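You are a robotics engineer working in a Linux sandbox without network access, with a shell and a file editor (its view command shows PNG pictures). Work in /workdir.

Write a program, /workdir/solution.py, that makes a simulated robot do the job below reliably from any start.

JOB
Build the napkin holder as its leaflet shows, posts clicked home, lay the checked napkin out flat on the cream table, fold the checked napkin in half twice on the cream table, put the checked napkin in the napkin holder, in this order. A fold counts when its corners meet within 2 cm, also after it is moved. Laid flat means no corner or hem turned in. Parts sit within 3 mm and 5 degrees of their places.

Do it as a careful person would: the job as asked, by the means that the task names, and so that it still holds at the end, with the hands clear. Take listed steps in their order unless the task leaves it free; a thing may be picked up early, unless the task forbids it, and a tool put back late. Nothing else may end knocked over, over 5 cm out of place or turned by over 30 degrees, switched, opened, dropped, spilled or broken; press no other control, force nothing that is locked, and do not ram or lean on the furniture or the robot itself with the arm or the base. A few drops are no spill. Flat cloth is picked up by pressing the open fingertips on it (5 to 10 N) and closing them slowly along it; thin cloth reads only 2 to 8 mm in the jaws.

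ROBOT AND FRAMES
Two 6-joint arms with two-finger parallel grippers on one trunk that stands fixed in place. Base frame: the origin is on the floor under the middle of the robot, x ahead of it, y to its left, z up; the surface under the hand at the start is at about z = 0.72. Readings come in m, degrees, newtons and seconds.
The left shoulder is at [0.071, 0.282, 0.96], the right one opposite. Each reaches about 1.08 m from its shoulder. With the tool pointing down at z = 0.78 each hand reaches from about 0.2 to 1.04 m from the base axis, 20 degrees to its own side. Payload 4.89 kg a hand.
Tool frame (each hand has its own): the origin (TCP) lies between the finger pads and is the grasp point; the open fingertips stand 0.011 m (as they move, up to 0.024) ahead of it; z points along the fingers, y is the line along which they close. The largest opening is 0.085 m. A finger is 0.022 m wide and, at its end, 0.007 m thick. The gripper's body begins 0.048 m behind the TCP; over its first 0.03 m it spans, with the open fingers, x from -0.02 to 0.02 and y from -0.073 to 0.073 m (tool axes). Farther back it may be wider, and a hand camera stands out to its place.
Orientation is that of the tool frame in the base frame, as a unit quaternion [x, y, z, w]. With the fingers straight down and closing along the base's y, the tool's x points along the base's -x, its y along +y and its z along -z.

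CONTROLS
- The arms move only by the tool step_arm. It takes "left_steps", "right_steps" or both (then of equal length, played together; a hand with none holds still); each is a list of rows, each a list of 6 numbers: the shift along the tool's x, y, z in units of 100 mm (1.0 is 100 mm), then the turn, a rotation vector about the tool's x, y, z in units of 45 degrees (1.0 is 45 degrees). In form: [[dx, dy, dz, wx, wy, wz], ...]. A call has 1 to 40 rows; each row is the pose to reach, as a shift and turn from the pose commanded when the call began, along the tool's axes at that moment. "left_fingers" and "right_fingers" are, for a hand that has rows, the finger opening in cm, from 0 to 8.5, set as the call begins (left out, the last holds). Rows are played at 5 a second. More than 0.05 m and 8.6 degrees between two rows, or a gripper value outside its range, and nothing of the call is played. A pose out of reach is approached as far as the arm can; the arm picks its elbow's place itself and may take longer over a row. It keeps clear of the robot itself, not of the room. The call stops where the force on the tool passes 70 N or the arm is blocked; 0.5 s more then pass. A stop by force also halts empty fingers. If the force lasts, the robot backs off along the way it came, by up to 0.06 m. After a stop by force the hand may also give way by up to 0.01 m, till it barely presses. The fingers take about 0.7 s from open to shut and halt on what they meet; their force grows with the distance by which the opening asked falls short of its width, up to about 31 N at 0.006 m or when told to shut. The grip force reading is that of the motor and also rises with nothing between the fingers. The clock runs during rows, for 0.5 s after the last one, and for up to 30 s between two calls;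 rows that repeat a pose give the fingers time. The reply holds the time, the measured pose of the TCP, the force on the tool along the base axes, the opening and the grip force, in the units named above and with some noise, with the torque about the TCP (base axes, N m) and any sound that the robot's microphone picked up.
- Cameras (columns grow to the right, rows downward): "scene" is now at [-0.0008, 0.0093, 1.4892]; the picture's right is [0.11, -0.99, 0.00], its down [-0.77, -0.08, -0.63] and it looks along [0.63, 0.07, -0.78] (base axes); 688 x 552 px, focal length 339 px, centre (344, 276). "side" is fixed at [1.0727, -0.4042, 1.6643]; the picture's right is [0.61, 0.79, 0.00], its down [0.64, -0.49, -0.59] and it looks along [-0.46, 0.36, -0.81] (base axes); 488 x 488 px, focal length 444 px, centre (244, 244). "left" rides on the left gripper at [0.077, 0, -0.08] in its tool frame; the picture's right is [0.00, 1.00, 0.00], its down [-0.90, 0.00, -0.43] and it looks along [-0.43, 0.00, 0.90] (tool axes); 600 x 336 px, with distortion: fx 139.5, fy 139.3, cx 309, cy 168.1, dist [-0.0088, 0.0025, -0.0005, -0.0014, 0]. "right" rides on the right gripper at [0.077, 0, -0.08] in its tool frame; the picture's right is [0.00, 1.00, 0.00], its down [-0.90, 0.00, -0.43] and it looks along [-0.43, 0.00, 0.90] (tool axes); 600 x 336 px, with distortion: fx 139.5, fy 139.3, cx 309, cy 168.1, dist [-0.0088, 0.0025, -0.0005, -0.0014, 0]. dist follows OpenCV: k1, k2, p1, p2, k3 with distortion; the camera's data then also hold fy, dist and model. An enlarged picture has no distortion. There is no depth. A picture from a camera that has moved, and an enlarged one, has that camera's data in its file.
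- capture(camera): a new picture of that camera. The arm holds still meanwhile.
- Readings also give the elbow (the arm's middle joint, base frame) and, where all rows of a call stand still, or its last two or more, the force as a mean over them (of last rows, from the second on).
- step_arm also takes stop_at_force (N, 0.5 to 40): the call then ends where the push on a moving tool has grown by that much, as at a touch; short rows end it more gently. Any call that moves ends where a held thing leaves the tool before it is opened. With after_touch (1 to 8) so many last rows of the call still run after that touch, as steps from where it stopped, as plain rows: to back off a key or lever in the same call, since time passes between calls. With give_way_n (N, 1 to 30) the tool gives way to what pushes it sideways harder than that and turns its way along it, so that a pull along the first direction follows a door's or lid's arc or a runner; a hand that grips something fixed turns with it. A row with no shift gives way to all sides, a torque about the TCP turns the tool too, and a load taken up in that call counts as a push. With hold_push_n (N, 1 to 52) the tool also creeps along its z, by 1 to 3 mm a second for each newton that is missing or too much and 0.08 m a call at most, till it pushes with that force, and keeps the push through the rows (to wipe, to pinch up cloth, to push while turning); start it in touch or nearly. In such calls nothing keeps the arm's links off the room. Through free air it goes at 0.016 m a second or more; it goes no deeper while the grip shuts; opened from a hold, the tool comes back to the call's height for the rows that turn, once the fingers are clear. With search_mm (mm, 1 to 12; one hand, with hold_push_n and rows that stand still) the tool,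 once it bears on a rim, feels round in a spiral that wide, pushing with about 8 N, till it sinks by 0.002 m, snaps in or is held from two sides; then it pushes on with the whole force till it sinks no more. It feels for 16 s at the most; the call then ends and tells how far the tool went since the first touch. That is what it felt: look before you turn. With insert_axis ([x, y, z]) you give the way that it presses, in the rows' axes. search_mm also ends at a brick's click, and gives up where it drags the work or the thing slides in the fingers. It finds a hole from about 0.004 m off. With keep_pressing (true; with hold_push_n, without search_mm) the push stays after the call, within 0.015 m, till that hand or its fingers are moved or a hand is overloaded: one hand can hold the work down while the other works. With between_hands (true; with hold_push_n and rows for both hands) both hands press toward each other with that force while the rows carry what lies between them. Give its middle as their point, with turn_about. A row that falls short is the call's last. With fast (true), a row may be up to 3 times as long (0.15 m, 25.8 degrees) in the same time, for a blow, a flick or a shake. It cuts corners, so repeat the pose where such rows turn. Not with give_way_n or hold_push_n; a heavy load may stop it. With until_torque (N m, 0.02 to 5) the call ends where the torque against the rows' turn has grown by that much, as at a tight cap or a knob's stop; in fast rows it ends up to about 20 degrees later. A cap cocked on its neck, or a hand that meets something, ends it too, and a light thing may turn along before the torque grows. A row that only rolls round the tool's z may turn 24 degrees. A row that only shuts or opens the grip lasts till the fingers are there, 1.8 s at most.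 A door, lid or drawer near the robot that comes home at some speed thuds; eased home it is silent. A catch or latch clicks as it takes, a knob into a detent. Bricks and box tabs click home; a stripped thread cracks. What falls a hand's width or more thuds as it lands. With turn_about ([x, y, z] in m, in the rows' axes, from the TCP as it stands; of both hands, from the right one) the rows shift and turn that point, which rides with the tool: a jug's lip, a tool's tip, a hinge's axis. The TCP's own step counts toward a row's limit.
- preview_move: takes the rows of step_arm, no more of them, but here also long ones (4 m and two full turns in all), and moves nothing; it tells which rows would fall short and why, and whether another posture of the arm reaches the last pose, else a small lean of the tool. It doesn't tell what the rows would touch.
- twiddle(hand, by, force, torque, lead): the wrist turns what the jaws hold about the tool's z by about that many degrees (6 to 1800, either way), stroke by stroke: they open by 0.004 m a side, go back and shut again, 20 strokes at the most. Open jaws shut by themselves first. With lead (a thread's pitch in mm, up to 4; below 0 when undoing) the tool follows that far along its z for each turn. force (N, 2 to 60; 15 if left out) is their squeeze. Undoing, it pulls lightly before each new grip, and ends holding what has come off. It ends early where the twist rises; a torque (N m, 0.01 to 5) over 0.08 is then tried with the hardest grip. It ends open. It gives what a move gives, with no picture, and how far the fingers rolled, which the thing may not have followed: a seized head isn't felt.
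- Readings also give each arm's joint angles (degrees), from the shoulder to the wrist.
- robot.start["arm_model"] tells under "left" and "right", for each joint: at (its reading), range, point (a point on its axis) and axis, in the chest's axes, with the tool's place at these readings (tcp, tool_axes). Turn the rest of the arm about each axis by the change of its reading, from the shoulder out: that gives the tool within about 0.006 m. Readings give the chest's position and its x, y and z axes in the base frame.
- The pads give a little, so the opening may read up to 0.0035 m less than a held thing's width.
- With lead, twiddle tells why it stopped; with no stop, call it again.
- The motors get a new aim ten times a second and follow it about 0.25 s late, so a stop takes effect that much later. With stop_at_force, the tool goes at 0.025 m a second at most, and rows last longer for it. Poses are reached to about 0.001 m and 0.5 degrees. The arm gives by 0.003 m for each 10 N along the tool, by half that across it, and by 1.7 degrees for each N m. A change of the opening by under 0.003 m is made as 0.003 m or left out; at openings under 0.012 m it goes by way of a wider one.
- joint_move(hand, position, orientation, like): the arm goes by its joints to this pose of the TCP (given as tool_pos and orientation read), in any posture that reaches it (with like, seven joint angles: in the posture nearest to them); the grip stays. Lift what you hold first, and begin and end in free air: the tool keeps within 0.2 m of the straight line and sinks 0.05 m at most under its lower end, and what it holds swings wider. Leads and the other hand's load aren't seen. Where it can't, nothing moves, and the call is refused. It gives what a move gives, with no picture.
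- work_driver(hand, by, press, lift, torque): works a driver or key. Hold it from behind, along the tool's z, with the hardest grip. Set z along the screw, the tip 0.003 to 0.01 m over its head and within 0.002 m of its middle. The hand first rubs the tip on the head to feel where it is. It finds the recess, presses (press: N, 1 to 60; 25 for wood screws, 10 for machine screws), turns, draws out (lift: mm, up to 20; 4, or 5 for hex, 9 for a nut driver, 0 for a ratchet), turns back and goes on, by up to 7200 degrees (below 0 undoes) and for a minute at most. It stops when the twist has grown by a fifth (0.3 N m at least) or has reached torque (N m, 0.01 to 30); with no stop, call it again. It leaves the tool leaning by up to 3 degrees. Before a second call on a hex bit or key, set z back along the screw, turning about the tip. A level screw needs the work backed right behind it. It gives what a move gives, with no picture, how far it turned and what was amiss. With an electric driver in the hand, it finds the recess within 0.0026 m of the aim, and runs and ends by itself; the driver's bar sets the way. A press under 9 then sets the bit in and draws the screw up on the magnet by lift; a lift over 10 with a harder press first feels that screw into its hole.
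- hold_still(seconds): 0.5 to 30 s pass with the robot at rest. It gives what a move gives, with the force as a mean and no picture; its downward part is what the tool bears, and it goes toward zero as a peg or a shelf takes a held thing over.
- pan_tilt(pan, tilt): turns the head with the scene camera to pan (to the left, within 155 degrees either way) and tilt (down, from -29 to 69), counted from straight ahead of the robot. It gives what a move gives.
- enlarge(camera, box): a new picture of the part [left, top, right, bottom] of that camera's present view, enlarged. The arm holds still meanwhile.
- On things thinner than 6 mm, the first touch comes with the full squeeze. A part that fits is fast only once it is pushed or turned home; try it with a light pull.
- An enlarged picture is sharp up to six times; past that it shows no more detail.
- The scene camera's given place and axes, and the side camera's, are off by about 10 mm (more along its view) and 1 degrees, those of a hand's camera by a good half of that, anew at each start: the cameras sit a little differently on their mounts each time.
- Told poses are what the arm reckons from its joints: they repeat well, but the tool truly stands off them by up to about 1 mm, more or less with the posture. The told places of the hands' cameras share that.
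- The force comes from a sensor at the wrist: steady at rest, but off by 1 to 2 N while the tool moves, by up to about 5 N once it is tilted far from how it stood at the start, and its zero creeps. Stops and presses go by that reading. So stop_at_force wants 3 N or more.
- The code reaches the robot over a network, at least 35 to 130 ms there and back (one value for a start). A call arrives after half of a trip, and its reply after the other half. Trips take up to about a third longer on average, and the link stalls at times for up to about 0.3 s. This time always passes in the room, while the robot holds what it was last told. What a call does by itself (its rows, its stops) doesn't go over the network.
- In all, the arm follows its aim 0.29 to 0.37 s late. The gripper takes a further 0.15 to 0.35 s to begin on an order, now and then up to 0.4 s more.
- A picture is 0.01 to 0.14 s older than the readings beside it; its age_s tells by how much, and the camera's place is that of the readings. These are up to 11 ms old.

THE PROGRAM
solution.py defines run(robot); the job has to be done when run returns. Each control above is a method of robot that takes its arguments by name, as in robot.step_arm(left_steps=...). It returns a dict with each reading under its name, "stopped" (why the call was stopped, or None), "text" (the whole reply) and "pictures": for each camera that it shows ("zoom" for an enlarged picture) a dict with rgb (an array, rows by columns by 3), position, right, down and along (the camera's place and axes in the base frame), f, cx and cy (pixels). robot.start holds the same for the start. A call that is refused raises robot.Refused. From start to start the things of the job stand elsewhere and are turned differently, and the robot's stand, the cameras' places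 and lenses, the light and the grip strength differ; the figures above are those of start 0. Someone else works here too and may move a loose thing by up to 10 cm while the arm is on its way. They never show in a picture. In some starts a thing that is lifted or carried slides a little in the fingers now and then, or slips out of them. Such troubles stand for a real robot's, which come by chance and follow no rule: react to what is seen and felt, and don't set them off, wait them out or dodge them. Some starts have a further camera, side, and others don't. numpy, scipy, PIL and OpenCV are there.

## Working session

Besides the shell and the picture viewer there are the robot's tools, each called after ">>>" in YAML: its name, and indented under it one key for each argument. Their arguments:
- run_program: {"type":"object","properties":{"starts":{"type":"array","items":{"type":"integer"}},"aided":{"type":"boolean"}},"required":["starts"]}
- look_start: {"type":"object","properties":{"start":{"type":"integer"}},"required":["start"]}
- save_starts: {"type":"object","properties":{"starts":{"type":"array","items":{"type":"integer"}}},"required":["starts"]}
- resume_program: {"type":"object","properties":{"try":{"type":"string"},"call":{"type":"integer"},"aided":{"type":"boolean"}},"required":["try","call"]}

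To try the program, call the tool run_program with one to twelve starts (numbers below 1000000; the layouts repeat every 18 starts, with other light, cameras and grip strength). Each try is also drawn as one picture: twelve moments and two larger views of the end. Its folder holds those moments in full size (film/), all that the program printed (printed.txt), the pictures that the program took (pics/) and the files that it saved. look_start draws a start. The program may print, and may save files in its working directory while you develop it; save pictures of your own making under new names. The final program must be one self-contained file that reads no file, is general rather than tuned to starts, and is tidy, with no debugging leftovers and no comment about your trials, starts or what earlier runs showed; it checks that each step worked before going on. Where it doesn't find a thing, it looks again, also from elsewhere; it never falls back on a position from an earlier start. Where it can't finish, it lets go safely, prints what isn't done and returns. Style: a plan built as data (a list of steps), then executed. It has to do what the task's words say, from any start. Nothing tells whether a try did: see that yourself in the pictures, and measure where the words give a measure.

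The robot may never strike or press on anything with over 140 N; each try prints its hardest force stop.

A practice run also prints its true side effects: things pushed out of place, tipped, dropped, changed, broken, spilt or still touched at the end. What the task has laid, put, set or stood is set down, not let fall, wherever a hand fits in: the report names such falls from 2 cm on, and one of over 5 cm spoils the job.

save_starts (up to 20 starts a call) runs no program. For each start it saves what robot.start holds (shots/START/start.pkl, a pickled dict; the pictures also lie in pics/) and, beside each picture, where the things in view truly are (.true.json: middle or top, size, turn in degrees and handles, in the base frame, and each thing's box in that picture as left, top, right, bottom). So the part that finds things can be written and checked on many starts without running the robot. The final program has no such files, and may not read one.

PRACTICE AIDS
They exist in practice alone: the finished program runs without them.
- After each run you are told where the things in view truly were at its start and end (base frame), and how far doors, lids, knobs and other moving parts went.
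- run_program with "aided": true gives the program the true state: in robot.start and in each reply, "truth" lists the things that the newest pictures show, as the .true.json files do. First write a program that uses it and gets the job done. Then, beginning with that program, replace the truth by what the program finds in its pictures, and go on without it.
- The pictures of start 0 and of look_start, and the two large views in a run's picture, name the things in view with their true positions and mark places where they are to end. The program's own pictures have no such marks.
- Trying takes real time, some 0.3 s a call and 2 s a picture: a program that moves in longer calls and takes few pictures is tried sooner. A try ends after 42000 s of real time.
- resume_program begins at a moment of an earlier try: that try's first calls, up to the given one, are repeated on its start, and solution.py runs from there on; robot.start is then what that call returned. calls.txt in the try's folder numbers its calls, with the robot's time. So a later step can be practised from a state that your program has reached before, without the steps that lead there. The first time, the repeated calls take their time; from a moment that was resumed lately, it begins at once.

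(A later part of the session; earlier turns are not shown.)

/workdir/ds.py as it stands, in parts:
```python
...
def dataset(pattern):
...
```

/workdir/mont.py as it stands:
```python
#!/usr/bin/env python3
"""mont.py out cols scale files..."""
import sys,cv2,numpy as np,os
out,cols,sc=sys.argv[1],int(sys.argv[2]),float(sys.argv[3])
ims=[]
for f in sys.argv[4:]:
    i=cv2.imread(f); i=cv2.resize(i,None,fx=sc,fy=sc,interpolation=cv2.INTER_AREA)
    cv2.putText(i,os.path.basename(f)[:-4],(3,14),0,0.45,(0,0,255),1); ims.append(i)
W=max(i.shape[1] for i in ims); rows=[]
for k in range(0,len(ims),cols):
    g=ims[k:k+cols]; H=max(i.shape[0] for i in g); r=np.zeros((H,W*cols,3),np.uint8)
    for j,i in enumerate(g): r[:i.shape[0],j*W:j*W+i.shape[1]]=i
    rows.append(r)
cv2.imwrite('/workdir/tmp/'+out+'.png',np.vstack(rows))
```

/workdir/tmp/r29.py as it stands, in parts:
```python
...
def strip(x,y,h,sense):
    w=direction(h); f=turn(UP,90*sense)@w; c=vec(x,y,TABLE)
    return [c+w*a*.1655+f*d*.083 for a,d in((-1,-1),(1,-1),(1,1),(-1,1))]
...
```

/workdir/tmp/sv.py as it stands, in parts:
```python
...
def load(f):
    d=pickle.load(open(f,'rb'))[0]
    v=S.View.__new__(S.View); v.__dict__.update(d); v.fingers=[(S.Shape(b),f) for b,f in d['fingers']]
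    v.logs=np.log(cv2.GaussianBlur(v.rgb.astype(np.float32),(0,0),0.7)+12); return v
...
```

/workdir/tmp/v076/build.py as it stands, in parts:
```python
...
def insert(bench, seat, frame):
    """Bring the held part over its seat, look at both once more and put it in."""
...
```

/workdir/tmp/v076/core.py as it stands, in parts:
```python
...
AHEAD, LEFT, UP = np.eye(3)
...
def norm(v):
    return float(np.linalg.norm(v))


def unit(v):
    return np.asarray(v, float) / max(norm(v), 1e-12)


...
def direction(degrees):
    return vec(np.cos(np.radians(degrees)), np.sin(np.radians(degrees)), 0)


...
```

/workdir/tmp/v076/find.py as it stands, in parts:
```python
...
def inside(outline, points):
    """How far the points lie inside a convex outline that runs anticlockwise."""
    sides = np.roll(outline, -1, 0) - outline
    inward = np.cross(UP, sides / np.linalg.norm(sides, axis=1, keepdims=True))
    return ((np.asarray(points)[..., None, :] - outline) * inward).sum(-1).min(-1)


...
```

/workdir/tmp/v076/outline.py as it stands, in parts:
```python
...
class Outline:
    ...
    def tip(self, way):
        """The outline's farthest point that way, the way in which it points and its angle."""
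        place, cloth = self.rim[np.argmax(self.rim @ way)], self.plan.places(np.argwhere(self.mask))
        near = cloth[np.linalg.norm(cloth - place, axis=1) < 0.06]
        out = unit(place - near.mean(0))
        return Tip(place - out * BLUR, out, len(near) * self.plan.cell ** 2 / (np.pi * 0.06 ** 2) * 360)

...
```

```bash
cd /workdir && cat > tmp/tr.py <<'EOF'
import sys; sys.path.insert(0,'/workdir')
from st import *
import re
D=[]
for run in ('063','064','065','076'):
    for d in sorted(glob.glob(f'runs/{run}_*')):
        nxt={}; k=None
        for l in open(d+'/log.txt'):
            l=l[6:].strip(); m=re.match(r'cloth (\d+) \S+ a=(\S+)',l)
            if m:
                if k: nxt[k]+=' ->'+m[2]
                k=int(m[1]); nxt[k]=''
            elif k and l.startswith('plan'): nxt[k]+=' '+' '.join(l.split()[1:3])
            elif k and l.startswith('pinch'): nxt[k]+=' o%d'%(eval(l[6:])[0][0]*1e4)
            elif k and l.startswith('TROUBLE'): nxt[k]+='!'
        for k in nxt:
            s=pickle.load(open(f'{d}/d{k:03d}_state.pk','rb'))
            if not s['truth']: continue
            c=np.array(s['truth']['own_corners']); a,b=norm(c[0]-c[2]),norm(c[1]-c[3])
            if min(a,b)<.1 and max(a,b)>.34 and s['truth']['lies_open']>.3:
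                ap=0 if a<b else 1; h=abs(np.cross(unit(c[1-ap]-c[3-ap]),(c[ap]+c[ap+2])/2-c[1-ap])[2])
                if h<.12: continue
                for name,n,v,c,s in dataset(f'{d}/d{k:03d}_cloth.pkl'):
                    longest=max((direction(a) for a in range(0,180,10)),key=lambda w:np.ptp(n.rim@w)); ends=[n.tip(w) for w in (longest,-longest)]
                    up=unit(np.cross(UP,ends[0].place-ends[1].place)); up*=np.sign(up@(n.middle-ends[0].place)); apex=n.tip(up)
                    print(run+d[-3:],k,'L%d'%(int(d.split('start')[1])%18),'ap%d sep%3.0f h%3.0f sh%2.0f ch%3.0f up%3.0f a%3.0f'%(ap,1000*min(a,b),1000*h,100*n.share,1000*norm(ends[0].place-ends[1].place),1000*(apex.place-ends[0].place)@up,apex.angle),[int(1000*norm(apex.place-e.place)) for e in ends],'in%d'%(1000*inside(s['table'],c).min()),nxt[k])
EOF
python3 tmp/tr.py
```

```text
063100 80 L10 ap1 sep 38 h203 sh50 ch446 up210 a 98 [301, 311] in73  turn -137 turn -137! ->0.466
063100 81 L10 ap1 sep 39 h160 sh47 ch396 up169 a100 [232, 290] in2  sq 1.16 o25! cone 4.29 o27 ->0.341
063100 85 L10 ap1 sep 25 h133 sh32 ch447 up135 a128 [239, 282] in109  tri 3.24 o32 o25 ->0.383
063100 86 L10 ap1 sep 30 h155 sh38 ch454 up160 a124 [269, 285] in124  cone 4.36 o20 ->0.193
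063100 89 L10 ap1 sep 43 h151 sh36 ch429 up167 a132 [250, 294] in102  tri 3.24 o25 o27 ->0.328
063100 90 L10 ap1 sep 37 h142 sh33 ch432 up146 a128 [239, 282] in128  cone 4.39 o27 ->0.315
063100 92 L10 ap1 sep 49 h150 sh43 ch451 up171 a129 [271, 294] in122  turn 148 turn 148 ->0.417
063100 93 L10 ap1 sep 49 h154 sh42 ch417 up170 a125 [283, 254] in-35  sq 1.18 o32! sq 1.42 o20 o25 ->0.716
063101 69 L11 ap1 sep  2 h199 sh49 ch462 up200 a111 [301, 310] in79  turn 138 turn 138 ->0.489
063101 70 L11 ap1 sep  2 h197 sh49 ch457 up197 a112 [313, 289] in-16  sq 0.84 o28! sq 1.25 o20 o20 ->0.986
063101 80 L11 ap0 sep 62 h202 sh55 ch425 up216 a101 [315, 291] in53  turn -129 turn -129! ->0.538
063101 81 L11 ap0 sep 69 h194 sh54 ch403 up209 a100 [267, 314] in-5  sq 1.29 o17 o20 ->0.871
063101 103 L11 ap0 sep 54 h189 sh45 ch391 up216 a 93 [293, 289] in69  turn 135 turn 135 turn 135 ->0.443
063101 104 L11 ap0 sep 49 h205 sh44 ch360 up223 a 92 [285, 288] in2  cone 3.72 o25 ->0.421
063101 107 L11 ap1 sep 50 h167 sh45 ch470 up183 a121 [312, 283] in98  turn -145 turn -145 turn -145! ->0.457
063101 108 L11 ap1 sep 45 h138 sh46 ch418 up159 a121 [252, 273] in-27  cone 4.4 o95 ->0.266
063101 111 L11 ap1 sep 59 h148 sh42 ch455 up174 a126 [280, 292] in122 
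063102 68 L12 ap0 sep 24 h204 sh46 ch431 up199 a115 [291, 295] in89  turn 136 turn 136 ->0.438
063102 69 L12 ap0 sep 24 h216 sh44 ch410 up207 a114 [299, 283] in-21  sq 0.9 o81! sq 1.32 o28! sq 1.78 o20 o23 ->0.656
063102 107 L12 ap0 sep 44 h200 sh51 ch438 up211 a100 [297, 310] in76  turn -128 turn -128!
063103 72 L13 ap0 sep 50 h174 sh46 ch425 up185 a123 [268, 295] in57  turn 138 turn 138! ->0.452
063103 73 L13 ap0 sep 41 h188 sh45 ch412 up186 a118 [262, 293] in-12  sq 1.28 o16 o32 ->0.722
063103 88 L13 ap0 sep 34 h187 sh44 ch398 up212 a107 [290, 290] in51  turn 129 turn 129 ->0.422
063103 89 L13 ap0 sep 32 h212 sh42 ch349 up219 a108 [278, 281] in-20  cone 3.97 o23 ->0.228
063103 92 L13 ap0 sep 42 h159 sh39 ch379 up177 a122 [243, 276] in78  turn 134 turn 134! ->0.385
063103 93 L13 ap0 sep 22 h141 sh39 ch359 up154 a122 [258, 216] in4  cone 3.62 o32 ->0.341
063103 95 L13 ap0 sep 50 h164 sh44 ch398 up194 a118 [276, 278] in98  turn 136 turn 136! ->0.429
063103 96 L13 ap0 sep 44 h164 sh43 ch359 up184 a135 [261, 252] in-17  cone 3.76 o23 ->0.267
063103 99 L13 ap0 sep 58 h122 sh41 ch391 up168 a118 [256, 259] in81  sq 1.34 o28! sq 1.34 o23! sq 1.65 o16 o20 ->0.652
063103 104 L13 ap0 sep 54 h200 sh47 ch416 up219 a114 [303, 299] in81  turn -130 turn -130! ->0.476
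063103 105 L13 ap0 sep 53 h205 sh48 ch402 up225 a106 [299, 304] in-15  sq 1.08 o28!
063104 67 L14 ap1 sep 39 h198 sh46 ch448 up209 a103 [299, 312] in28  sq 1.05 o23! sq 1.56 o16 o11 ->0.928
063104 88 L14 ap1 sep 85 h173 sh49 ch439 up205 a100 [288, 312] in53  sq 1.06 o20 o23 ->0.854
063106 70 L16 ap0 sep 40 h207 sh51 ch427 up228 a100 [317, 307] in87  sq 1.53 o0 o25! sq 1.88 o25! sq 2.54 o19 o25 ->0.697
063107 99 L17 ap1 sep 25 h173 sh51 ch454 up185 a134 [298, 287] in75  tri 3.29 o33 o19 ->0.470
063107 100 L17 ap1 sep 28 h177 sh47 ch452 up189 a134 [285, 303] in80  cone 4.36 o22 ->0.239
063107 102 L17 ap1 sep 15 h158 sh38 ch433 up165 a131 [275, 268] in98  tri 3.29 o33 o30 ->0.344
063107 103 L17 ap1 sep 18 h153 sh34 ch430 up159 a133 [257, 277] in105  cone 4.37 o22 ->0.269
063107 106 L17 ap1 sep 22 h151 sh36 ch435 up159 a135 [276, 262] in98 
063t96 68 L6 ap0 sep 18 h227 sh47 ch442 up221 a 99 [303, 322] in76  sq 0.83 o19 o19 ->0.812
063t96 87 L6 ap1 sep 72 h177 sh44 ch428 up200 a105 [291, 294] in88  sq 1.03 o19 o23 ->0.770
063t96 101 L6 ap1 sep 46 h185 sh47 ch422 up191 a105 [276, 292] in100  turn 139 turn 139 ->0.457
063t96 102 L6 ap1 sep 46 h183 sh46 ch425 up183 a108 [292, 268] in42  sq 0.95 o23! sq 1.4 o19 o23 ->0.467
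063t96 104 L6 ap1 sep 58 h176 sh47 ch440 up195 a 97 [277, 311] in98  sq 2.23 o28! cone 3.4 o28 ->0.330
063t96 107 L6 ap1 sep 24 h156 sh43 ch454 up157 a164 [269, 282] in84 
063t97 74 L7 ap0 sep 69 h191 sh49 ch408 up213 a103 [272, 318] in114  turn 141 turn 141 ->0.493
063t97 75 L7 ap0 sep 68 h215 sh49 ch379 up237 a105 [319, 289] in87  sq 1.71 o16 o23 ->0.926
063t97 101 L7 ap1 sep  6 h149 sh36 ch446 up154 a109 [253, 289] in98  tri 3.52 o23 o23 ->0.383
063t97 102 L7 ap1 sep 19 h173 sh38 ch451 up173 a127 [267, 301] in69  turn -142 turn -142 turn -142 turn -142 ->0.360
063t97 107 L7 ap1 sep 58 h148 sh43 ch447 up167 a138 [305, 254] in62  cone 4.35 o23 ->0.356
063t97 109 L7 ap1 sep 33 h143 sh37 ch445 up153 a142 [257, 282] in81  tri 3.52 o31 o23 ->0.345
063t97 110 L7 ap1 sep 42 h146 sh35 ch447 up152 a132 [278, 261] in73  cone 4.37 o23 ->0.332
063t98 69 L8 ap0 sep 40 h216 sh53 ch443 up220 a107 [307, 316] in48  turn 134 turn 134 ->0.509
063t98 70 L8 ap0 sep 42 h230 sh51 ch407 up228 a104 [314, 298] in-21  sq 1.09 o21 o21 ->0.496
063t98 71 L8 ap0 sep 41 h218 sh50 ch424 up220 a107 [312, 298] in59  sq 2.36 o21 o23 ->0.872
063t98 86 L8 ap1 sep 99 h130 sh34 ch437 up148 a104 [232, 297] in112  cone 4.13 o80 ->0.276
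063t98 89 L8 ap1 sep 78 h157 sh46 ch448 up188 a108 [296, 288] in80  turn -140 turn -140! ->0.424
063t98 92 L8 ap1 sep 78 h157 sh47 ch465 up194 a117 [306, 299] in80  turn -143 turn -143 ->0.488
063t98 93 L8 ap1 sep 86 h163 sh49 ch443 up191 a108 [302, 282] in-21  sq 1.12 o27! sq 1.45 o21 o23 ->0.635
063t99 70 L9 ap0 sep 89 h198 sh49 ch412 up216 a113 [303, 294] in127  sq 1.49 o16 o23 ->0.761
063t99 98 L9 ap1 sep  9 h206 sh48 ch454 up198 a119 [300, 301] in158  sq 1.51 o28! sq 1.88 o20 o23 ->0.824
064108 84 L0 ap1 sep  9 h190 sh45 ch450 up200 a125 [300, 301] in84  turn 134 turn 134 turn 134 ->0.436
064108 85 L0 ap1 sep 15 h182 sh44 ch415 up184 a126 [290, 264] in-21  sq 1.1 o28! sq 1.47 o16 o16 ->0.932
064109 78 L1 ap0 sep 45 h180 sh42 ch433 up194 a 99 [268, 314] in90  turn 136 turn 136 turn 136 ->0.416
064109 79 L1 ap0 sep 45 h172 sh42 ch413 up186 a101 [313, 245] in-12  sq 0.99 o15 o89 ->0.809
064110 89 L2 ap0 sep 15 h206 sh46 ch434 up207 a101 [314, 285] in70  turn -136 turn -136 turn -136 ->0.462
064110 90 L2 ap0 sep 15 h216 sh46 ch402 up209 a102 [272, 309] in-9  sq 1.03 o16 o88 ->0.911
064111 75 L3 ap0 sep 34 h214 sh50 ch438 up219 a101 [319, 299] in86  turn -131 turn -131! ->0.473
064111 76 L3 ap0 sep 34 h218 sh47 ch388 up191 a107 [234, 316] in-23  sq 0.92 o19 o19 ->0.893
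064112 73 L4 ap0 sep 19 h218 sh48 ch437 up217 a102 [317, 298] in31  turn -135 turn -135! ->0.472
064112 74 L4 ap0 sep 19 h224 sh47 ch421 up219 a106 [292, 314] in84  sq 0.86 o21 o21 ->0.447
064112 75 L4 ap0 sep 22 h225 sh45 ch414 up222 a110 [303, 303] in83  sq 2.3 o21 o21 ->0.441
064112 76 L4 ap0 sep 19 h224 sh44 ch413 up220 a112 [298, 304] in89  cone 3.55 o21 ->0.425
064112 78 L4 ap0 sep 58 h186 sh49 ch441 up210 a109 [294, 315] in42  turn 139 turn 139 ->0.475
064112 79 L4 ap0 sep 75 h187 sh48 ch429 up221 a105 [314, 300] in54  sq 0.86 o21 o21 ->0.926
064113 84 L5 ap0 sep 15 h216 sh49 ch447 up213 a101 [321, 296] in81  turn -138 turn -138! ->0.478
064113 85 L5 ap0 sep 18 h228 sh48 ch422 up217 a101 [286, 319] in-30  sq 0.84 o20 o90 ->0.998
064114 73 L6 ap0 sep 46 h195 sh46 ch445 up207 a109 [294, 313] in109  sq 0.9 o23! sq 1.33 o20 o20 ->0.478
064114 77 L6 ap1 sep 16 h191 sh42 ch454 up184 a102 [306, 278] in101  sq 0.96 o28! sq 1.36 o0 o23! sq 1.83 o28! sq 2.21 o16 o23 ->0.850
064115 84 L7 ap0 sep 27 h231 sh51 ch437 up225 a103 [306, 319] in48  sq 1.58 o16 o84 ->0.964
064116 70 L8 ap0 sep 14 h218 sh45 ch432 up205 a113 [300, 295] in66  turn 137 turn 137 turn 137 ->0.439
064116 71 L8 ap0 sep 15 h232 sh44 ch400 up209 a111 [284, 294] in3  sq 1.03 o16 o19 ->0.776
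064117 70 L9 ap0 sep 52 h207 sh49 ch431 up224 a 99 [313, 308] in85  sq 1.58 o21 o21 ->0.896
064118 98 L10 ap0 sep 27 h212 sh49 ch435 up219 a 98 [319, 298] in63  turn -132 turn -132! ->0.485
064118 99 L10 ap0 sep 28 h215 sh49 ch403 up201 a101 [254, 318] in-27  sq 0.88 o18 o21 ->0.835
064119 74 L11 ap1 sep 26 h184 sh47 ch465 up191 a115 [315, 286] in86  turn -145 turn -145! ->0.462
064119 75 L11 ap1 sep 26 h175 sh46 ch429 up186 a116 [266, 301] in-31  sq 0.97 o27! sq 1.47 o17 o23 ->0.900
065120 72 L12 ap0 sep 27 h204 sh47 ch427 up213 a108 [298, 304] in81  turn -135 turn -135 ->0.450
065120 73 L12 ap0 sep 28 h202 sh45 ch402 up196 a107 [269, 292] in-23  sq 0.96 o20 o23 ->0.813
065120 91 L12 ap0 sep 28 h189 sh48 ch411 up199 a105 [299, 272] in95  turn 135 turn 135 turn 135 ->0.488
065120 92 L12 ap0 sep 33 h197 sh49 ch393 up193 a104 [275, 275] in-27  sq 1.24 o20 o23 ->0.767
065121 77 L13 ap0 sep 26 h203 sh44 ch431 up200 a126 [301, 286] in34  turn 136 turn 136 turn 136 ->0.445
065121 78 L13 ap0 sep 27 h207 sh45 ch386 up186 a123 [279, 256] in-37  sq 0.96 o76! sq 1.36 o23! sq 1.81 o19 o27 ->0.440
065121 81 L13 ap0 sep 33 h216 sh44 ch413 up213 a124 [299, 293] in28  turn 4! ->0.432
065121 83 L13 ap0 sep 34 h206 sh44 ch374 up182 a123 [293, 231] in-45  sq 2.47 o19 o32 ->0.413
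065121 84 L13 ap0 sep 26 h221 sh41 ch403 up212 a127 [289, 294] in46  cone 3.35 o89 ->0.447
065121 86 L13 ap0 sep 38 h158 sh43 ch433 up174 a133 [312, 245] in144  tri 3.32 o23 o19 ->0.420
065121 87 L13 ap0 sep 30 h211 sh42 ch427 up204 a105 [306, 284] in80  turn 133 turn 133 ->0.405
065121 88 L13 ap0 sep 31 h208 sh41 ch351 up205 a101 [282, 258] in-20  cone 3.82 o19 ->0.250
065121 91 L13 ap0 sep 39 h208 sh48 ch429 up213 a102 [313, 291] in27  turn 137 turn 137 ->0.463
065121 92 L13 ap0 sep 38 h195 sh46 ch367 up190 a 99 [289, 241] in-31  sq 1.19 o16 o23
065122 69 L14 ap0 sep 17 h243 sh46 ch413 up229 a107 [308, 308] in43  sq 0.95 o16 o20 ->0.821
065122 74 L14 ap0 sep 46 h178 sh48 ch396 up195 a115 [305, 253] in83  sq 0.97 o16 o20 ->0.843
065123 71 L15 ap0 sep 45 h211 sh52 ch412 up202 a104 [267, 311] in27  turn 139 turn 139 turn 139 ->0.427
065123 72 L15 ap0 sep 48 h122 sh43 ch402 up137 a110 [301, 192] in41  cone 3.75 o19 ->0.425
065123 74 L15 ap0 sep 48 h195 sh48 ch413 up211 a102 [287, 302] in59  turn 134 turn 134 turn 134 ->0.494
065123 75 L15 ap0 sep 50 h217 sh49 ch394 up208 a109 [313, 262] in0  sq 1.04 o16 o89 ->0.923
065124 92 L16 ap0 sep 47 h182 sh50 ch437 up201 a101 [288, 306] in101  turn -133 turn -133 ->0.532
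065124 93 L16 ap0 sep 54 h199 sh53 ch426 up215 a101 [303, 302] in58  sq 1.44 o21 o21 ->0.915
065124 109 L16 ap1 sep 40 h199 sh46 ch436 up202 a103 [304, 290] in86  turn 132 turn 132 ->0.466
065124 110 L16 ap1 sep 43 h205 sh47 ch431 up205 a105 [291, 304] in83  sq 1.02 o21 o27 ->0.507
065124 111 L16 ap1 sep 45 h201 sh51 ch445 up202 a115 [291, 309] in81  sq 2.43 o21 o23
065125 76 L17 ap1 sep 72 h147 sh48 ch453 up182 a122 [314, 268] in8  turn 133 turn 133 turn 133! ->0.457
065125 79 L17 ap0 sep 11 h201 sh47 ch435 up200 a 99 [302, 288] in30  turn 142 turn 142 ->0.414
065125 80 L17 ap0 sep 11 h178 sh41 ch406 up174 a 87 [279, 256] in19  sq 1.67 o15 o19 ->0.676
065127 78 L1 ap0 sep  5 h224 sh49 ch459 up220 a104 [321, 314] in78  turn -138 turn -138! ->0.453
065127 79 L1 ap0 sep  8 h221 sh45 ch400 up201 a 98 [253, 316] in-26  sq 0.81 o19 o15 ->0.954
065127 98 L1 ap1 sep 71 h179 sh49 ch465 up205 a 97 [315, 305] in82  turn -140 turn -140! ->0.462
065127 99 L1 ap1 sep 70 h169 sh46 ch408 up181 a100 [269, 276] in-44  sq 1.12 o19 o23 ->0.812
065128 74 L2 ap0 sep 28 h211 sh45 ch435 up201 a122 [293, 297] in79  turn -135 turn -135! ->0.443
065128 75 L2 ap0 sep 26 h219 sh44 ch392 up205 a119 [261, 307] in-10  sq 0.92 o16 o20 ->0.950
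065128 91 L2 ap1 sep 81 h185 sh53 ch423 up206 a129 [279, 312] in81  turn 138 turn 138 ->0.527
065128 92 L2 ap1 sep 72 h175 sh53 ch403 up201 a131 [307, 263] in-26  sq 1.08 o20 o64
065129 88 L3 ap0 sep 64 h210 sh53 ch419 up199 a109 [310, 269] in93  turn -141 turn -141! ->0.501
065129 89 L3 ap0 sep 63 h191 sh50 ch394 up172 a104 [228, 299] in-13  sq 1.43 o21 o21 ->0.981
065130 78 L4 ap0 sep 38 h210 sh48 ch448 up215 a109 [307, 313] in48  sq 0.92 o16 o21 ->0.980
065130 91 L4 ap0 sep 44 h183 sh48 ch455 up200 a110 [291, 313] in39  sq 0.93 o16 o21 ->0.931
065131 73 L5 ap0 sep 24 h218 sh50 ch437 up216 a101 [307, 305] in48  turn 131 turn 131 ->0.492
065131 74 L5 ap0 sep 25 h221 sh49 ch422 up216 a101 [300, 304] in-5  sq 1.08 o16 o32 ->0.744
065131 95 L5 ap0 sep 41 h191 sh46 ch424 up200 a103 [296, 286] in65  turn -138 turn -138 turn -138
076132 72 L6 ap0 sep 12 h222 sh46 ch429 up213 a103 [293, 312] in98  turn 137 turn 137 ->0.434
076132 73 L6 ap0 sep 12 h239 sh43 ch403 up224 a107 [310, 292] in47  sq 0.86 o20 o20 ->0.880
076133 80 L7 ap0 sep 58 h152 sh46 ch407 up202 a136 [268, 305] in106  tri 3.57 o20 o20 ->0.445
076133 100 L7 ap1 sep 89 h168 sh45 ch416 up199 a109 [275, 300] in108  sq 1.55 o16 o20 ->0.829
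076134 78 L8 ap0 sep 11 h227 sh47 ch440 up222 a102 [313, 312] in52  turn 133 turn 133 ->0.451
076134 79 L8 ap0 sep 12 h239 sh45 ch414 up230 a104 [312, 306] in-6  sq 0.89 o20 o20 ->0.950
076134 98 L8 ap1 sep 36 h184 sh51 ch453 up198 a126 [312, 289] in80  turn -139 turn -139! ->0.511
076134 99 L8 ap1 sep 32 h169 sh51 ch433 up180 a126 [280, 283] in-20  sq 1.08 o23! sq 1.04 o20 o20 ->0.742
076135 69 L9 ap0 sep 38 h182 sh47 ch456 up186 a117 [275, 313] in99  sq 1.51 o27! sq 2.04 o32! sq 2.42 o20 o20 ->0.787
076136 95 L10 ap0 sep 88 h190 sh58 ch457 up222 a109 [322, 313] in59  turn 132 turn 132 ->0.562
076136 96 L10 ap0 sep 86 h195 sh56 ch402 up209 a109 [315, 267] in-17  sq 0.46 o23 o20 ->0.980
076137 70 L11 ap1 sep  6 h208 sh48 ch461 up199 a109 [314, 294] in70  turn -140 turn -140! ->0.463
076137 71 L11 ap1 sep  6 h193 sh46 ch423 up178 a109 [268, 284] in-43  sq 1.09 o28! sq 1.42 o19 o25 ->0.883
076137 89 L11 ap1 sep 82 h176 sh51 ch454 up200 a103 [280, 324] in92  turn -136 turn -136 turn -136 ->0.462
076137 90 L11 ap1 sep 80 h129 sh46 ch419 up146 a102 [296, 218] in-24  cone 3.98 o28 ->0.303
076137 92 L11 ap1 sep 15 h194 sh45 ch424 up193 a103 [269, 303] in83  turn 143 turn 143 ->0.466
076137 93 L11 ap1 sep 16 h196 sh46 ch438 up193 a106 [298, 284] in-15  sq 1.01 o28! sq 1.43 o19 o25! ->0.359
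076138 85 L12 ap0 sep 35 h204 sh47 ch429 up210 a123 [296, 304] in87  turn 132 turn 132 ->0.446
076138 86 L12 ap0 sep 39 h217 sh45 ch397 up215 a125 [306, 280] in-29  sq 0.86 o15 o28 ->0.703
076139 74 L13 ap0 sep 47 h177 sh52 ch428 up193 a107 [290, 285] in89  turn 141 turn 141 ->0.518
076139 75 L13 ap0 sep 49 h169 sh52 ch377 up163 a114 [284, 217] in-34  cone 4.1 o27 ->0.360
076139 77 L13 ap1 sep 33 h172 sh43 ch449 up188 a102 [300, 284] in92  cone 3.98 o20 ->0.253
076139 80 L13 ap1 sep 18 h155 sh36 ch414 up149 a 91 [297, 216] in81  tri 3.33 o23 o32 ->0.324
076139 81 L13 ap1 sep 14 h156 sh32 ch431 up144 a102 [287, 232] in94  cone 4.01 o27 ->0.176
076140 67 L14 ap0 sep 45 h206 sh49 ch438 up219 a103 [309, 310] in39  sq 1.08 o23! sq 1.85 o19 o19 ->0.474
076140 69 L14 ap0 sep 37 h205 sh47 ch416 up202 a 84 [296, 284] in42  turn 91! ->0.418
076140 70 L14 ap0 sep 37 h197 sh42 ch382 up198 a 91 [249, 303] in94  sq 2.52 o17 o31 ->0.882
076140 85 L14 ap0 sep 26 h212 sh47 ch438 up211 a107 [303, 304] in29  sq 0.99 o19 o103 ->0.968
076141 75 L15 ap0 sep 41 h161 sh43 ch428 up178 a109 [308, 251] in100  turn -146 turn -146 turn -146 ->0.424
076141 76 L15 ap0 sep 37 h181 sh42 ch368 up169 a108 [201, 307] in-10  sq 1.03 o17 o21 ->0.950
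076141 93 L15 ap0 sep 23 h233 sh47 ch394 up229 a111 [297, 306] in65  turn 125 turn 125 turn 125 ->0.443
076141 94 L15 ap0 sep 26 h206 sh44 ch386 up186 a108 [302, 236] in-16  sq 0.97 o21 o21 ->0.808
076142 70 L16 ap0 sep 48 h209 sh49 ch433 up220 a108 [313, 304] in80  sq 1.33 o16 o23 ->0.900
076142 83 L16 ap0 sep 53 h205 sh49 ch402 up220 a109 [303, 292] in87  turn 128 turn 128! ->0.485
076142 84 L16 ap0 sep 53 h211 sh48 ch391 up222 a105 [290, 301] in92  sq 1.12 o16 o23 ->0.723
076143 73 L17 ap0 sep 55 h197 sh51 ch407 up227 a102 [307, 301] in49  turn 129 turn 129 ->0.514
076143 74 L17 ap0 sep 55 h207 sh51 ch389 up204 a104 [303, 261] in-18  sq 1.33 o8 o23 ->0.722
```

```bash
cd /workdir && grep -h -A12 "plan turn" runs/076_*/log.txt | grep TROUBLE | sort | uniq -c; ./mont.py a 7 0.42 $(ls runs/076_start132/c*.jpg | tail -16) $(ls runs/076_start134/c*.jpg | tail -15 | head -12); awk '/FINISHED/{p=1} p' runs/076_start132/log.txt | grep -E ">> (cloth|pinch|TROUBLE|plan)" | cut -c7-60 | tr '\n' ';'
```

```text
      6    >> TROUBLE the hands did not get there: None
TROUBLE once more;cloth 87 #561 a=0.258 box=0.173x0.172 open=0.26 top=0.;plan cone 0.48 0.0   d push 6 spin -136 way 90 run 0.0;pinch [(0.0024, 20.5)];TROUBLE the fingers did not catch the cloth as they sh;plan cone 0.86 0.4   b push 6 spin -136 way 90 run 0.0;pinch [(0.002, 21.2)];cloth 89 #591 a=0.327 box=0.321x0.159 open=0.32 top=0.;plan cone 3.72 3.51   b push 6 spin -26 way -90 run 0.;pinch [(0.002, 16.7)];cloth 90 #606 a=0.328 box=0.337x0.149 open=0.33 top=0.;plan cone 3.83 3.57   b push 6 spin -11 way 90 run 0.0;pinch [(0.0027, 26.1)];TROUBLE the fingers did not catch the cloth as they sh;plan cone 4.31 4.05   b push 6 spin -10 way 90 run 0.0;pinch [(0.0095, 20.9)];TROUBLE the fingers did not catch the cloth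 as they sh;plan cone 4.6 4.34   b push 6 spin -9 way 90 run 0.09 ;pinch [(0.01, 25.9)];TROUBLE the fingers did not catch the cloth as they sh;plan cone 4.69 4.38   b push 6 spin 52 way 90 run 0.09;pinch [(0.006, 4.3)];cloth 94 #672 a=0.427 box=0.339x0.182 open=0.42 top=0.;plan cone 4.02 3.82   b push 6 spin -25 way -90 run 0.;pinch [(0.0032, 22.0)];TROUBLE the fingers did not catch the cloth as they sh;plan cone 4.18 3.97   b push 6 spin -23 way -90 run 0.;pinch [(0.0032, 25.7)];TROUBLE the fingers did not catch the cloth as they sh;plan cone 4.58 4.38   b push 6 spin -22 way -90 run 0.;pinch [(0.0032, 25.7)];TROUBLE the fingers did not catch the cloth as they sh;plan cone 4.67 4.47   b push 6 spin 21 way -90 run 0.0;pinch [(0.0032, 26.1)];
```

View /workdir/tmp/a.png

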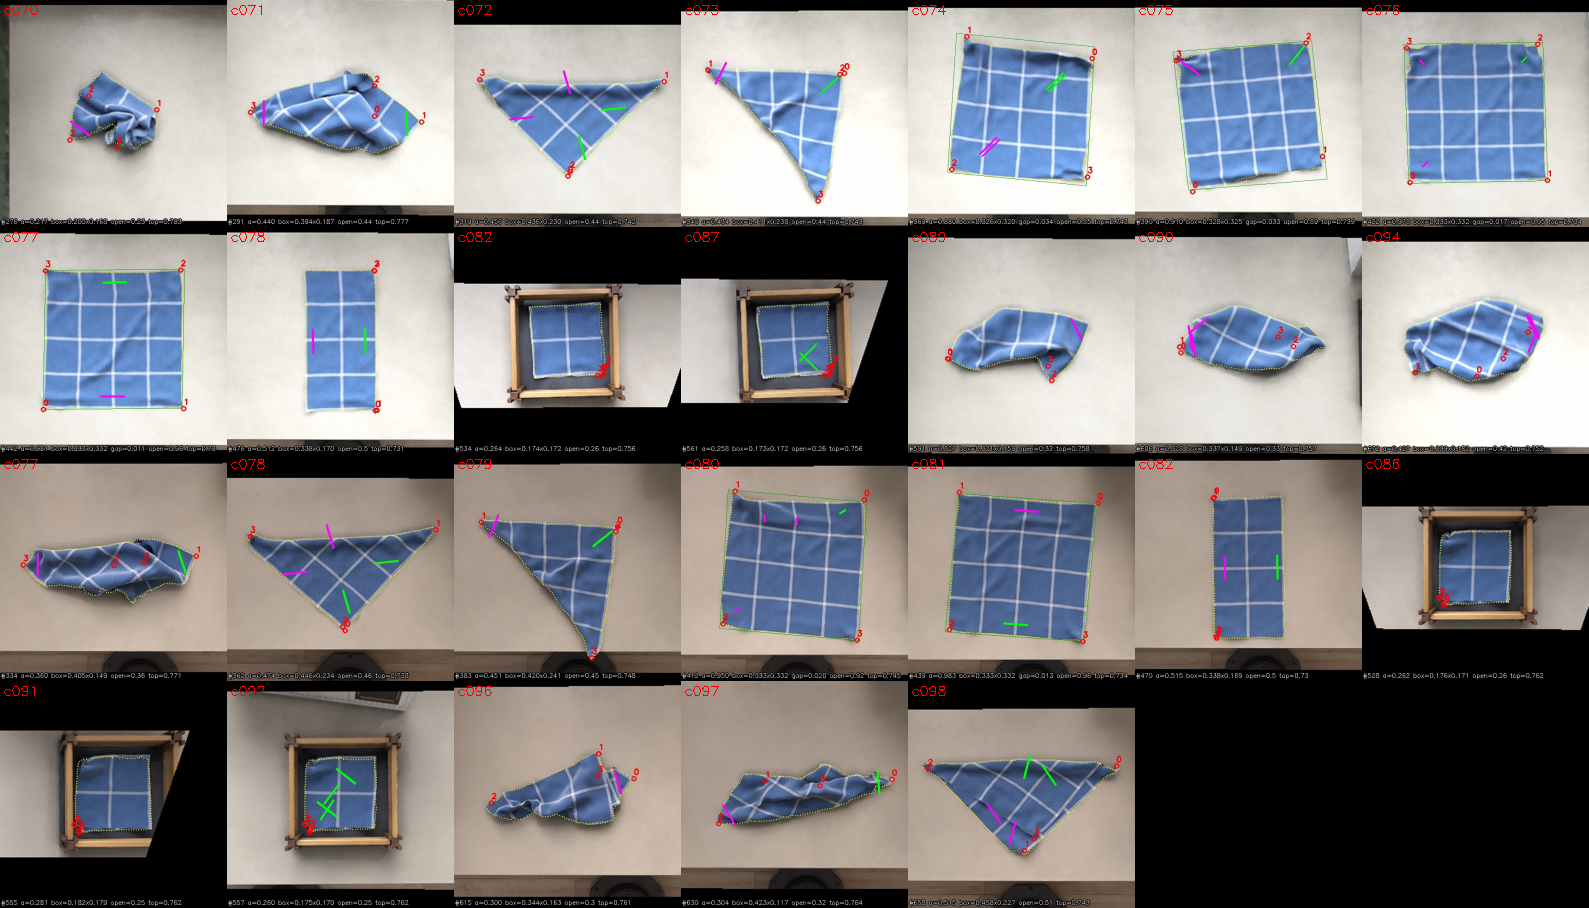

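```bash
cd /workdir && for d in runs/076_*; do grep -B6 "TROUBLE the hands did not get there" $d/log.txt | grep -E "^#|plan turn" | tail -2 | cut -c1-520; done | head -20; python3 tmp/ft.py 'lay the' 076 2>/dev/null | tail -20
```

```text
#673 t=1295.6 real=2988 step_arm {'hold_push_n': 6, 'left_steps': 4, 'right_steps': 4} | l [0.5537, 0.0702, 0.7455] F[-1.0, -0.4, 5.3] o=0.0144 g=0.5 | r [0.7082, 0.0287, 0.7476] F[0.0, -0.9, 4.9] o=0.0137 g=0.2 
#674 t=1298.5 real=3007 step_arm {'hold_push_n': 6, 'left_steps': 11, 'right_steps': 11} | l [0.617, 0.1283, 0.7455] F[-2.2, -1.4, 4.5] o=0.0144 g=0.0 | r [0.6401, -0.0227, 0.7473] F[6.4, -0.6, 25.7] o=0.0137 g=0.0 
#378 t=705.6 real=1173 step_arm {'hold_push_n': 6, 'left_steps': 4, 'right_steps': 4} | l [0.6877, 0.0331, 0.7463] F[-0.8, 0.0, 6.3] o=0.0148 g=1.0 | r [0.841, -0.0138, 0.7479] F[1.8, -1.1, 5.5] o=0.0139 g=0.0 
#379 t=708.6 real=1195 step_arm {'hold_push_n': 6, 'left_steps': 11, 'right_steps': 11} | l [0.7477, 0.0875, 0.7462] F[-2.5, -0.9, 6.6] o=0.0145 g=0.1 | r [0.777, -0.0621, 0.7476] F[8.5, 1.8, 27.6] o=0.0139 g=0.2 
#329 t=578.3 real=881 step_arm {'hold_push_n': 6, 'left_steps': 4, 'right_steps': 4} | l [0.6877, 0.0401, 0.746] F[-1.1, 1.2, 6.4] o=0.0143 g=0.2 | r [0.8418, -0.0016, 0.7481] F[0.1, 0.0, 6.5] o=0.0143 g=0.0 
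#330 t=581.2 real=907 step_arm {'hold_push_n': 6, 'left_steps': 11, 'right_steps': 11} | l [0.7517, 0.0983, 0.7462] F[-1.1, -0.6, 4.8] o=0.0139 g=0.1 | r [0.7741, -0.0531, 0.7475] F[7.0, 1.0, 24.6] o=0.0143 g=0.1 
#765 t=1594.3 real=3351 step_arm {'hold_push_n': 6, 'left_steps': 4, 'right_steps': 4} | l [0.7849, 0.0582, 0.7472] F[-0.9, 0.3, 5.7] o=0.0144 g=0.3 | r [0.6311, 0.0128, 0.7456] F[-0.6, -0.3, 6.0] o=0.0137 g=0.3 
#766 t=1597.3 real=3368 step_arm {'hold_push_n': 6, 'left_steps': 11, 'right_steps': 11} | l [0.7192, 0.1079, 0.7472] F[7.5, -1.0, 24.4] o=0.0148 g=0.9 | r [0.6931, -0.0425, 0.7456] F[-1.2, 0.9, 6.1] o=0.0137 g=0.0 
#361 t=647.3 real=1327 step_arm {'hold_push_n': 6, 'left_steps': 4, 'right_steps': 4} | l [0.5513, 0.0546, 0.7462] F[-0.5, 0.3, 7.5] o=0.0139 g=0.2 | r [0.5424, -0.1058, 0.7479] F[-1.4, -2.3, 5.2] o=0.0144 g=0.1 
#362 t=650.6 real=1348 step_arm {'hold_push_n': 6, 'left_steps': 13, 'right_steps': 13} | l [0.5633, 0.0217, 0.7466] F[1.8, 1.0, 6.8] o=0.0137 g=0.1 | r [0.6635, -0.0989, 0.7635] F[-0.4, -1.7, -0.2] o=0.0144 g=0.1 
#563 t=1085.7 real=2566 step_arm {'hold_push_n': 6, 'left_steps': 4, 'right_steps': 4} | l [0.721, 0.2, 0.7481] F[-0.9, -0.2, 6.0] o=0.0135 g=0.3 | r [0.5684, 0.1511, 0.7461] F[0.0, -0.7, 6.5] o=0.0148 g=0.6 
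#564 t=1088.6 real=2578 step_arm {'hold_push_n': 6, 'left_steps': 11, 'right_steps': 11} | l [0.6585, 0.2488, 0.7477] F[7.2, -1.4, 28.5] o=0.0143 g=0.8 | r [0.6266, 0.0967, 0.746] F[-0.8, 0.2, 6.2] o=0.0143 g=0.0 
076 132 173x172 31 z14  2.0/21   -> 321x159 [4, 36] z6
076 133 195x148 [124, 147, 85, 103, 80] z26  2.0/42   -> 361x132 [149, 63] z18
076 133 186x175 31 z17  2.0/32   -> 188x180 115 z1
076 134 199x157 [131, 106, 109, 135] z30  2.3/31   -> 405x149 [125, 72] z3
076 134 175x170 23 z16  2.0/33   -> 344x163 [103, 87, 53] z16
076 135 203x120 [123, 70, 119, 109] z19  2.0/25   -> 402x164 [114, 129] z14
076 136 220x106 [128, 144, 121, 118, 33] z45  2.3/23   -> 346x168 [] z2
076 136 199x181 80 z41  2.0/20   -> 379x207 [107] z4
076 137 202x193 [130, 112, 122] z3  1.5/26   -> 440x132 [142, 95] z4
076 137 195x192 128 z48  1.5/24   -> 390x160 [137, 131, 97] z1
076 138 210x205 [135, 113] z2  2.5/18   -> 380x143 [112, 82] z14
076 138 173x171 26 z35  2.1/16   -> 358x196 [106, 102] z15
076 139 215x105 [136, 145, 96, 112, 59] z38  3.2/35   -> 327x138 [124, 127] z1
076 140 210x175 [135, 120, 122] z6  7.9/18   -> 181x179 [62, 119] z14
076 140 188x184 137 z26  1.9/24   -> 406x184 [90, 118] z3
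076 141 214x184 [132, 109, 125, 149] z29  2.1/18   -> 380x169 [111, 106] z4
076 141 172x171 12 z18  2.1/23   -> 407x196 [67] z6
076 142 204x143 [113, 124, 117, 133] z14  2.1/20   -> 398x143 [98] z14
076 142 170x169 16 z23  2.1/18   -> 367x268 [94, 124, 92] z7
076 143 221x115 [124, 117, 130, 117, 30] z39  3.2/27   -> 325x159 [146, 27] z2
```

```bash
cd /workdir && sed -n 150,208p src/core.py; sed -n 1,200p src/bench.py
```

```text
        solution = self.solve(frame)
        rough = heading(frame[:3, 3] - self.root) if solution is None else \
            (solution[0][0] - solution[0][5]) * self.mirror[1]
        return rough + wrap(yaw - rough)

    def line(self, begin, end):
        """The pose as a function of the share of the way, and the turn in degrees."""
        swings = [swing_and_yaw(f[:3, :3])[0] for f in (begin, end)]
        yaws = [self.yaw(f) for f in (begin, end)]

        def between(s):
            axes = rotation(swings[0] + s * (swings[1] - swings[0])) @ facing(yaws[0] + s * (yaws[1] - yaws[0]))
            return pose(begin[:3, 3] + s * (end[:3, 3] - begin[:3, 3]), axes)

        stops = [between(s)[:3, :3] for s in np.linspace(0, 1, 5)]
        return between, 4 * max(np.degrees(Rotation.from_matrix(a.T @ b).magnitude())
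                                for a, b in zip(stops, stops[1:]))


class Rig:
    """The robot's calls, in poses of the base frame."""

    def __init__(self, robot):
        self.robot = robot
        self.state, self.snaps = dict(robot.start), 0
        self.arms = {hand: Arm(hand, robot.start) for hand in HANDS}

    def call(self, name, **arguments):
        reply = getattr(self.robot, name)(**arguments)
        self.state.update(reply)
        self.snaps += bool(re.search(r"heard:.*(snap|click)", reply["text"]))
        return reply

    def tool(self, hand):
        return pose(self.state[hand + "_tool_pos"], Rotation.from_quat(self.state[hand + "_orientation"]).as_matrix())

    def place(self, hand):
        return np.array(self.state[hand + "_tool_pos"])

    def force(self, hand):
        return np.array(self.state[hand + "_ft_force"])

    def opening(self, hand):
        return self.state[hand + "_opening"]

    def rows(self, paths, speed):
        """Cut the hands' paths, which have equally many stops, into rows that they play together."""
        rows = {hand: [] for hand in paths}
        last = {hand: self.tool(hand) for hand in paths}
        for stops in zip(*paths.values()):
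            goal = dict(zip(paths, stops))
            lines = {hand: self.arms[hand].line(last[hand], goal[hand]) for hand in paths}
            count = max(max(norm(goal[h][:3, 3] - last[h][:3, 3]) * 5 / speed, lines[h][1] / 8.2) for h in paths)
            count = max(1, int(np.ceil(count - 0.02)))
            for hand in paths:
                rows[hand] += [lines[hand][0](k / count) for k in range(1, count + 1)]
            last = goal
        return rows



# ---------------------------------------------------------------- the work place and the ways through it

def block(middle, half, axes=None):
    return pose(middle, axes), np.asarray(half, float)


def block_of(shape, frame):
    return frame @ pose(shape.middle), shape.half


def room_around(balls, blocks):
    """The least distance between balls, rows of (middle, radius), and blocks."""
    frames, halves = np.array([b[0] for b in blocks]), np.array([b[1] for b in blocks])
    beyond = np.abs((balls[:, :3] - frames[:, None, :3, 3]) @ frames[:, :3, :3]) - halves[:, None]
    return float((np.linalg.norm(np.maximum(beyond, 0), axis=2) + np.minimum(beyond.max(2), 0) - balls[:, 3]).min())


@functools.cache
def hand_balls(opening):
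    """Balls that fill the hand and its camera; the larger ones are oversized to keep them farther off."""
    tip, y = tip_reach(opening), opening / 2
    half = [(x, y + 0.0035, tip - z, 0.0035) for x in (-0.008, 0, 0.008) for z in (0.003, 0.011)]
    half += [(x, y + 0.007, tip - z, 0.007) for x in (-0.004, 0.004) for z in (0.021, 0.033)]
    half += [(0, y + 0.016, tip - 0.052, 0.016), (0, 0.045 + opening / 8, -0.064, 0.024), (0, 0.015, -0.068, 0.024)]
    middle = [(0, 0, -0.105, 0.048), (0, 0, -0.15, 0.052), (0, 0, -0.2, 0.055), (0.083, 0, -0.09, 0.027)]
    return np.array(half + [(x, -y, z, r) for x, y, z, r in half] + middle)


class Part:
    def __init__(self, shape, frame):
        self.shape, self.frame = shape, frame

    @property
    def place(self):
        return self.frame[:3, 3]


class Load:
    """A part in a hand: `frame` is its frame in the tool's, `origin` where it was taken from."""

    def __init__(self, part, hand, grip, place):
        self.shape, self.origin, self.hand, self.grip = part.shape, part.frame, hand, grip
        self.frame = pose(place * (1, 0, 1), grip.frame[:3, :3].T)

    def tool(self, frame):
        """The tool pose that puts the part in that frame."""
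        return frame @ np.linalg.inv(self.frame)


class Bench:
    """What is known of the table and the things on it; moves the hands past them."""

    def __init__(self, robot):
        self.rig = Rig(robot)
        self.eyes = {hand: Eye(self.rig, hand) for hand in HANDS}
        self.holder = self.table = self.heap = self.load = None
        self.back, self.back_end = 2.0, 2.0
        self.spot = self.berth = self.napkin = self.seen = self.trail = self.onward = None
        self.hems, self.pinches, self.rounds, self.missed = [], [], [], []
        self.turns, self.nearly, self.flipped = 0, 0, False
        self.fitted, self.loose, self.clicked = {}, [], set()

    def things(self, skip=None):
        """The plate and the parts, as (shape, frame)."""
        if self.holder is None:
            return []
        return ([(PLATE, self.holder)] + [(shape, self.holder @ SEATS[seat]) for seat, shape in self.fitted.items()]
                + [(part.shape, part.frame) for part in self.loose if part is not skip])

    def fixtures(self):
        """The table, the robot's stand and trunk, and whatever stands behind the work and beside the table."""
        lean = turn((0, 1, 0), 30)
        blocks = [block((1, 0, TABLE - 1), (2, 2, 1)), block((-0.1, 0, 0.4), (0.28, 0.7, 0.4)), block((-0.2, 0, 0.5), (0.25, 0.06, 1)),
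                  block(vec(self.back, self.back_end - 2, TABLE) + lean[:, 0], (1, 2, 0.33), lean)]
        if self.table is not None:
            (near, _, _), (far, left, _) = self.table.min(0), self.table.max(0)
            blocks += [block((near + 1, left + 1.12, TABLE), (1, 1, 0.2)), block((far + 1.01, 0, TABLE + 1.11), (1, 3, 1))]
        return blocks

    def blocks(self, skip=None):
        """All that the hands have to miss: the fixtures and the things."""
        blocks = self.fixtures()
        blocks += [block_of(SLAB if shape is PLATE else shape, frame) for shape, frame in self.things(skip)]
        if self.holder is not None:
            blocks += [(self.holder @ pose(peg), vec(0.004, 0.004, 0.009)) for peg in PEGS]
        return blocks + ([] if self.heap is None else [self.heap])

    def carries(self, hand):
        return self.load is not None and self.load.hand == hand

    def room(self, hand, tool, opening, blocks, loaded=False):
        """The least distance of hand and wrist from the blocks; below 0 also where the arm can't take the pose."""
        arm = self.rig.arms[hand]
        if arm.margin(tool) < 4:
            return -1.0
        balls = hand_balls(round(opening, 3)).copy()
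        if loaded and self.carries(hand):
            balls = np.r_[balls, np.insert(apply(self.load.frame, self.load.shape.hull), 3, 0.009, axis=1)]
        balls[:, :3] = apply(tool, balls[:, :3])
        other_arm = block(arm.root * (1, -1, 1) + (0.09, 0, 0.24), (0.13, 0.14, 0.35))
        return room_around(np.r_[balls, np.c_[arm.solve(tool)[1][2:], np.full(3, 0.075)]], blocks + [other_arm])

    def passable(self, hand, stops, blocks):
        for begin, end in zip(stops, stops[1:]):
            between, angle = self.rig.arms[hand].line(begin, end)
            count = 2 + int(max(norm(end[:3, 3] - begin[:3, 3]) / 0.025, angle / 8))
            if min(self.room(hand, between(k / count), 0.06, blocks, True) for k in range(1, count)) < 0:
                return False
        return True

    def ways(self, hand, here, goal):
        """The stops between two poses, by ever higher ways; a part is carried low where it can be."""
        arm = self.rig.arms[hand]
        if self.carries(hand):
            yield [here, shifted(goal, UP * (here - goal)[2, 3])]
            yield [here, goal]
        for height in (0.83, 0.92, 1.05):
            first, last = (shifted(frame, UP * max(0, height - frame[2, 3])) for frame in (here, goal))
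            yield [first, last]
            out = direction(heading((first + last)[:3, 3] - 2 * arm.root))
            yield [first, pose(at_height(arm.root + out * 0.5, height + 0.05), facing((arm.yaw(first) + arm.yaw(last)) / 2)), last]

    def travel(self, hand, goal, fingers=None, speed=0.24):
        """Up, across and down to the goal, by the lowest way that is free."""
        here, blocks = self.rig.tool(hand), self.blocks()
        stops = next((stops for stops in self.ways(hand, here, goal) if self.passable(hand, stops, blocks)), None)
        if stops is None:
            raise Trouble(f"no free way for the {hand} hand")
        stops = [b for a, b in zip([here] + stops, stops + [goal]) if not np.allclose(a, b)]
        reply = self.rig.move(hand, *stops or [goal], fingers=fingers, speed=speed)
        if reply["stopped"] or norm(self.rig.place(hand) - goal[:3, 3]) > 0.01:
            raise Trouble(f"the {hand} hand did not get there: {reply['stopped']}")

    def park(self, hand):
        spot = vec(0.33, SIDES[hand] * 0.75, 1.08)
        if norm(self.rig.place(hand) - spot) > 0.05:
            self.travel(hand, pose(spot, facing(SIDES[hand] * 20)))

    def take_over(self, hand):
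        """Get the other arm out of this one's way."""
        self.park(other(hand))

    def viewpoint(self, hand, target, distance, yaw=0.0):
        """A pose from which the hand's camera sees the target from as straight above as the arm allows."""
        out, blocks = heading(target - self.rig.arms[hand].root), self.blocks()
        for lean in (-10, 0, 10, 20, 30, 40, 50):
            tool = self.eyes[hand].aim(target, distance, turn(direction(out - 90), lean) @ facing(yaw))
            if self.room(hand, tool, 0.085, blocks) > 0.02:
                return tool
        return None

    def view(self, hand, points, distance, yaw=0.0):
        """Go and look at the points from above."""
        tool = self.viewpoint(hand, np.mean(points, axis=0), distance, yaw)
        if tool is None:
            raise Trouble(f"the {hand} hand's camera can't get there")
        self.take_over(hand)
        self.travel(hand, tool, fingers=0.085)
        return self.eyes[hand].look(points)

    def nearer_hand(self, place):
        return min(HANDS, key=lambda hand: abs(norm(at_height(place - self.rig.arms[hand].root, 0)) - 0.5))

    def supports(self, middle, half, cell):
        """Points of a grid about `middle` on the table or on the plate."""
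        places = Plan(middle, half, cell).grid().reshape(-1, 3)
        places = places[inside(self.table, places) > -0.01]
        on_plate = np.abs(apply(np.linalg.inv(self.holder), places)[:, :2]).max(1) < SLAB.half[0]
        places[on_plate, 2] = self.holder[2, 3]
        return places


def apart(bench, tools):
    """The least distance between the two hands and arms in these poses."""
    balls, own = [], hand_balls(0.06)
    for hand, tool in tools.items():
        arm = bench.rig.arms[hand]
        joints = (arm.solve(tool) or (None, np.array([arm.root, apply(tool, -UP * arm.hand)])))[1]
        links = np.linspace(joints[:-1], joints[1:], 5).reshape(-1, 3)
        balls.append(np.r_[np.c_[apply(tool, own[:, :3]), own[:, 3]], np.c_[links, np.full(len(links), 0.072)]])
    first, second = balls[0][:, None], balls[1]
    return (np.linalg.norm((first - second)[..., :3], axis=2) - (first + second)[..., 3]).min()


def touching(point, axes, opening=0.0):
    """The tool pose whose fingertips stand over the point, with their lowest edge at its height."""
    drop = 0.011 * abs(axes[2, 0]) + (opening / 2 + 0.007) * abs(axes[2, 1])
    return pose(point + UP * drop - axes[:, 2] * tip_reach(opening), axes)


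def area(middle, half, height=0.05):
    """The corners of a box that stands on the table."""
    return at_height(middle, TABLE + height / 2) + SIGNS * (half, half, height / 2)


# ---------------------------------------------------------------- grips and regrips

SEATS = {("post", k): pose(PEGS[k] + UP * POST.half[2]) for k in range(4)}
```

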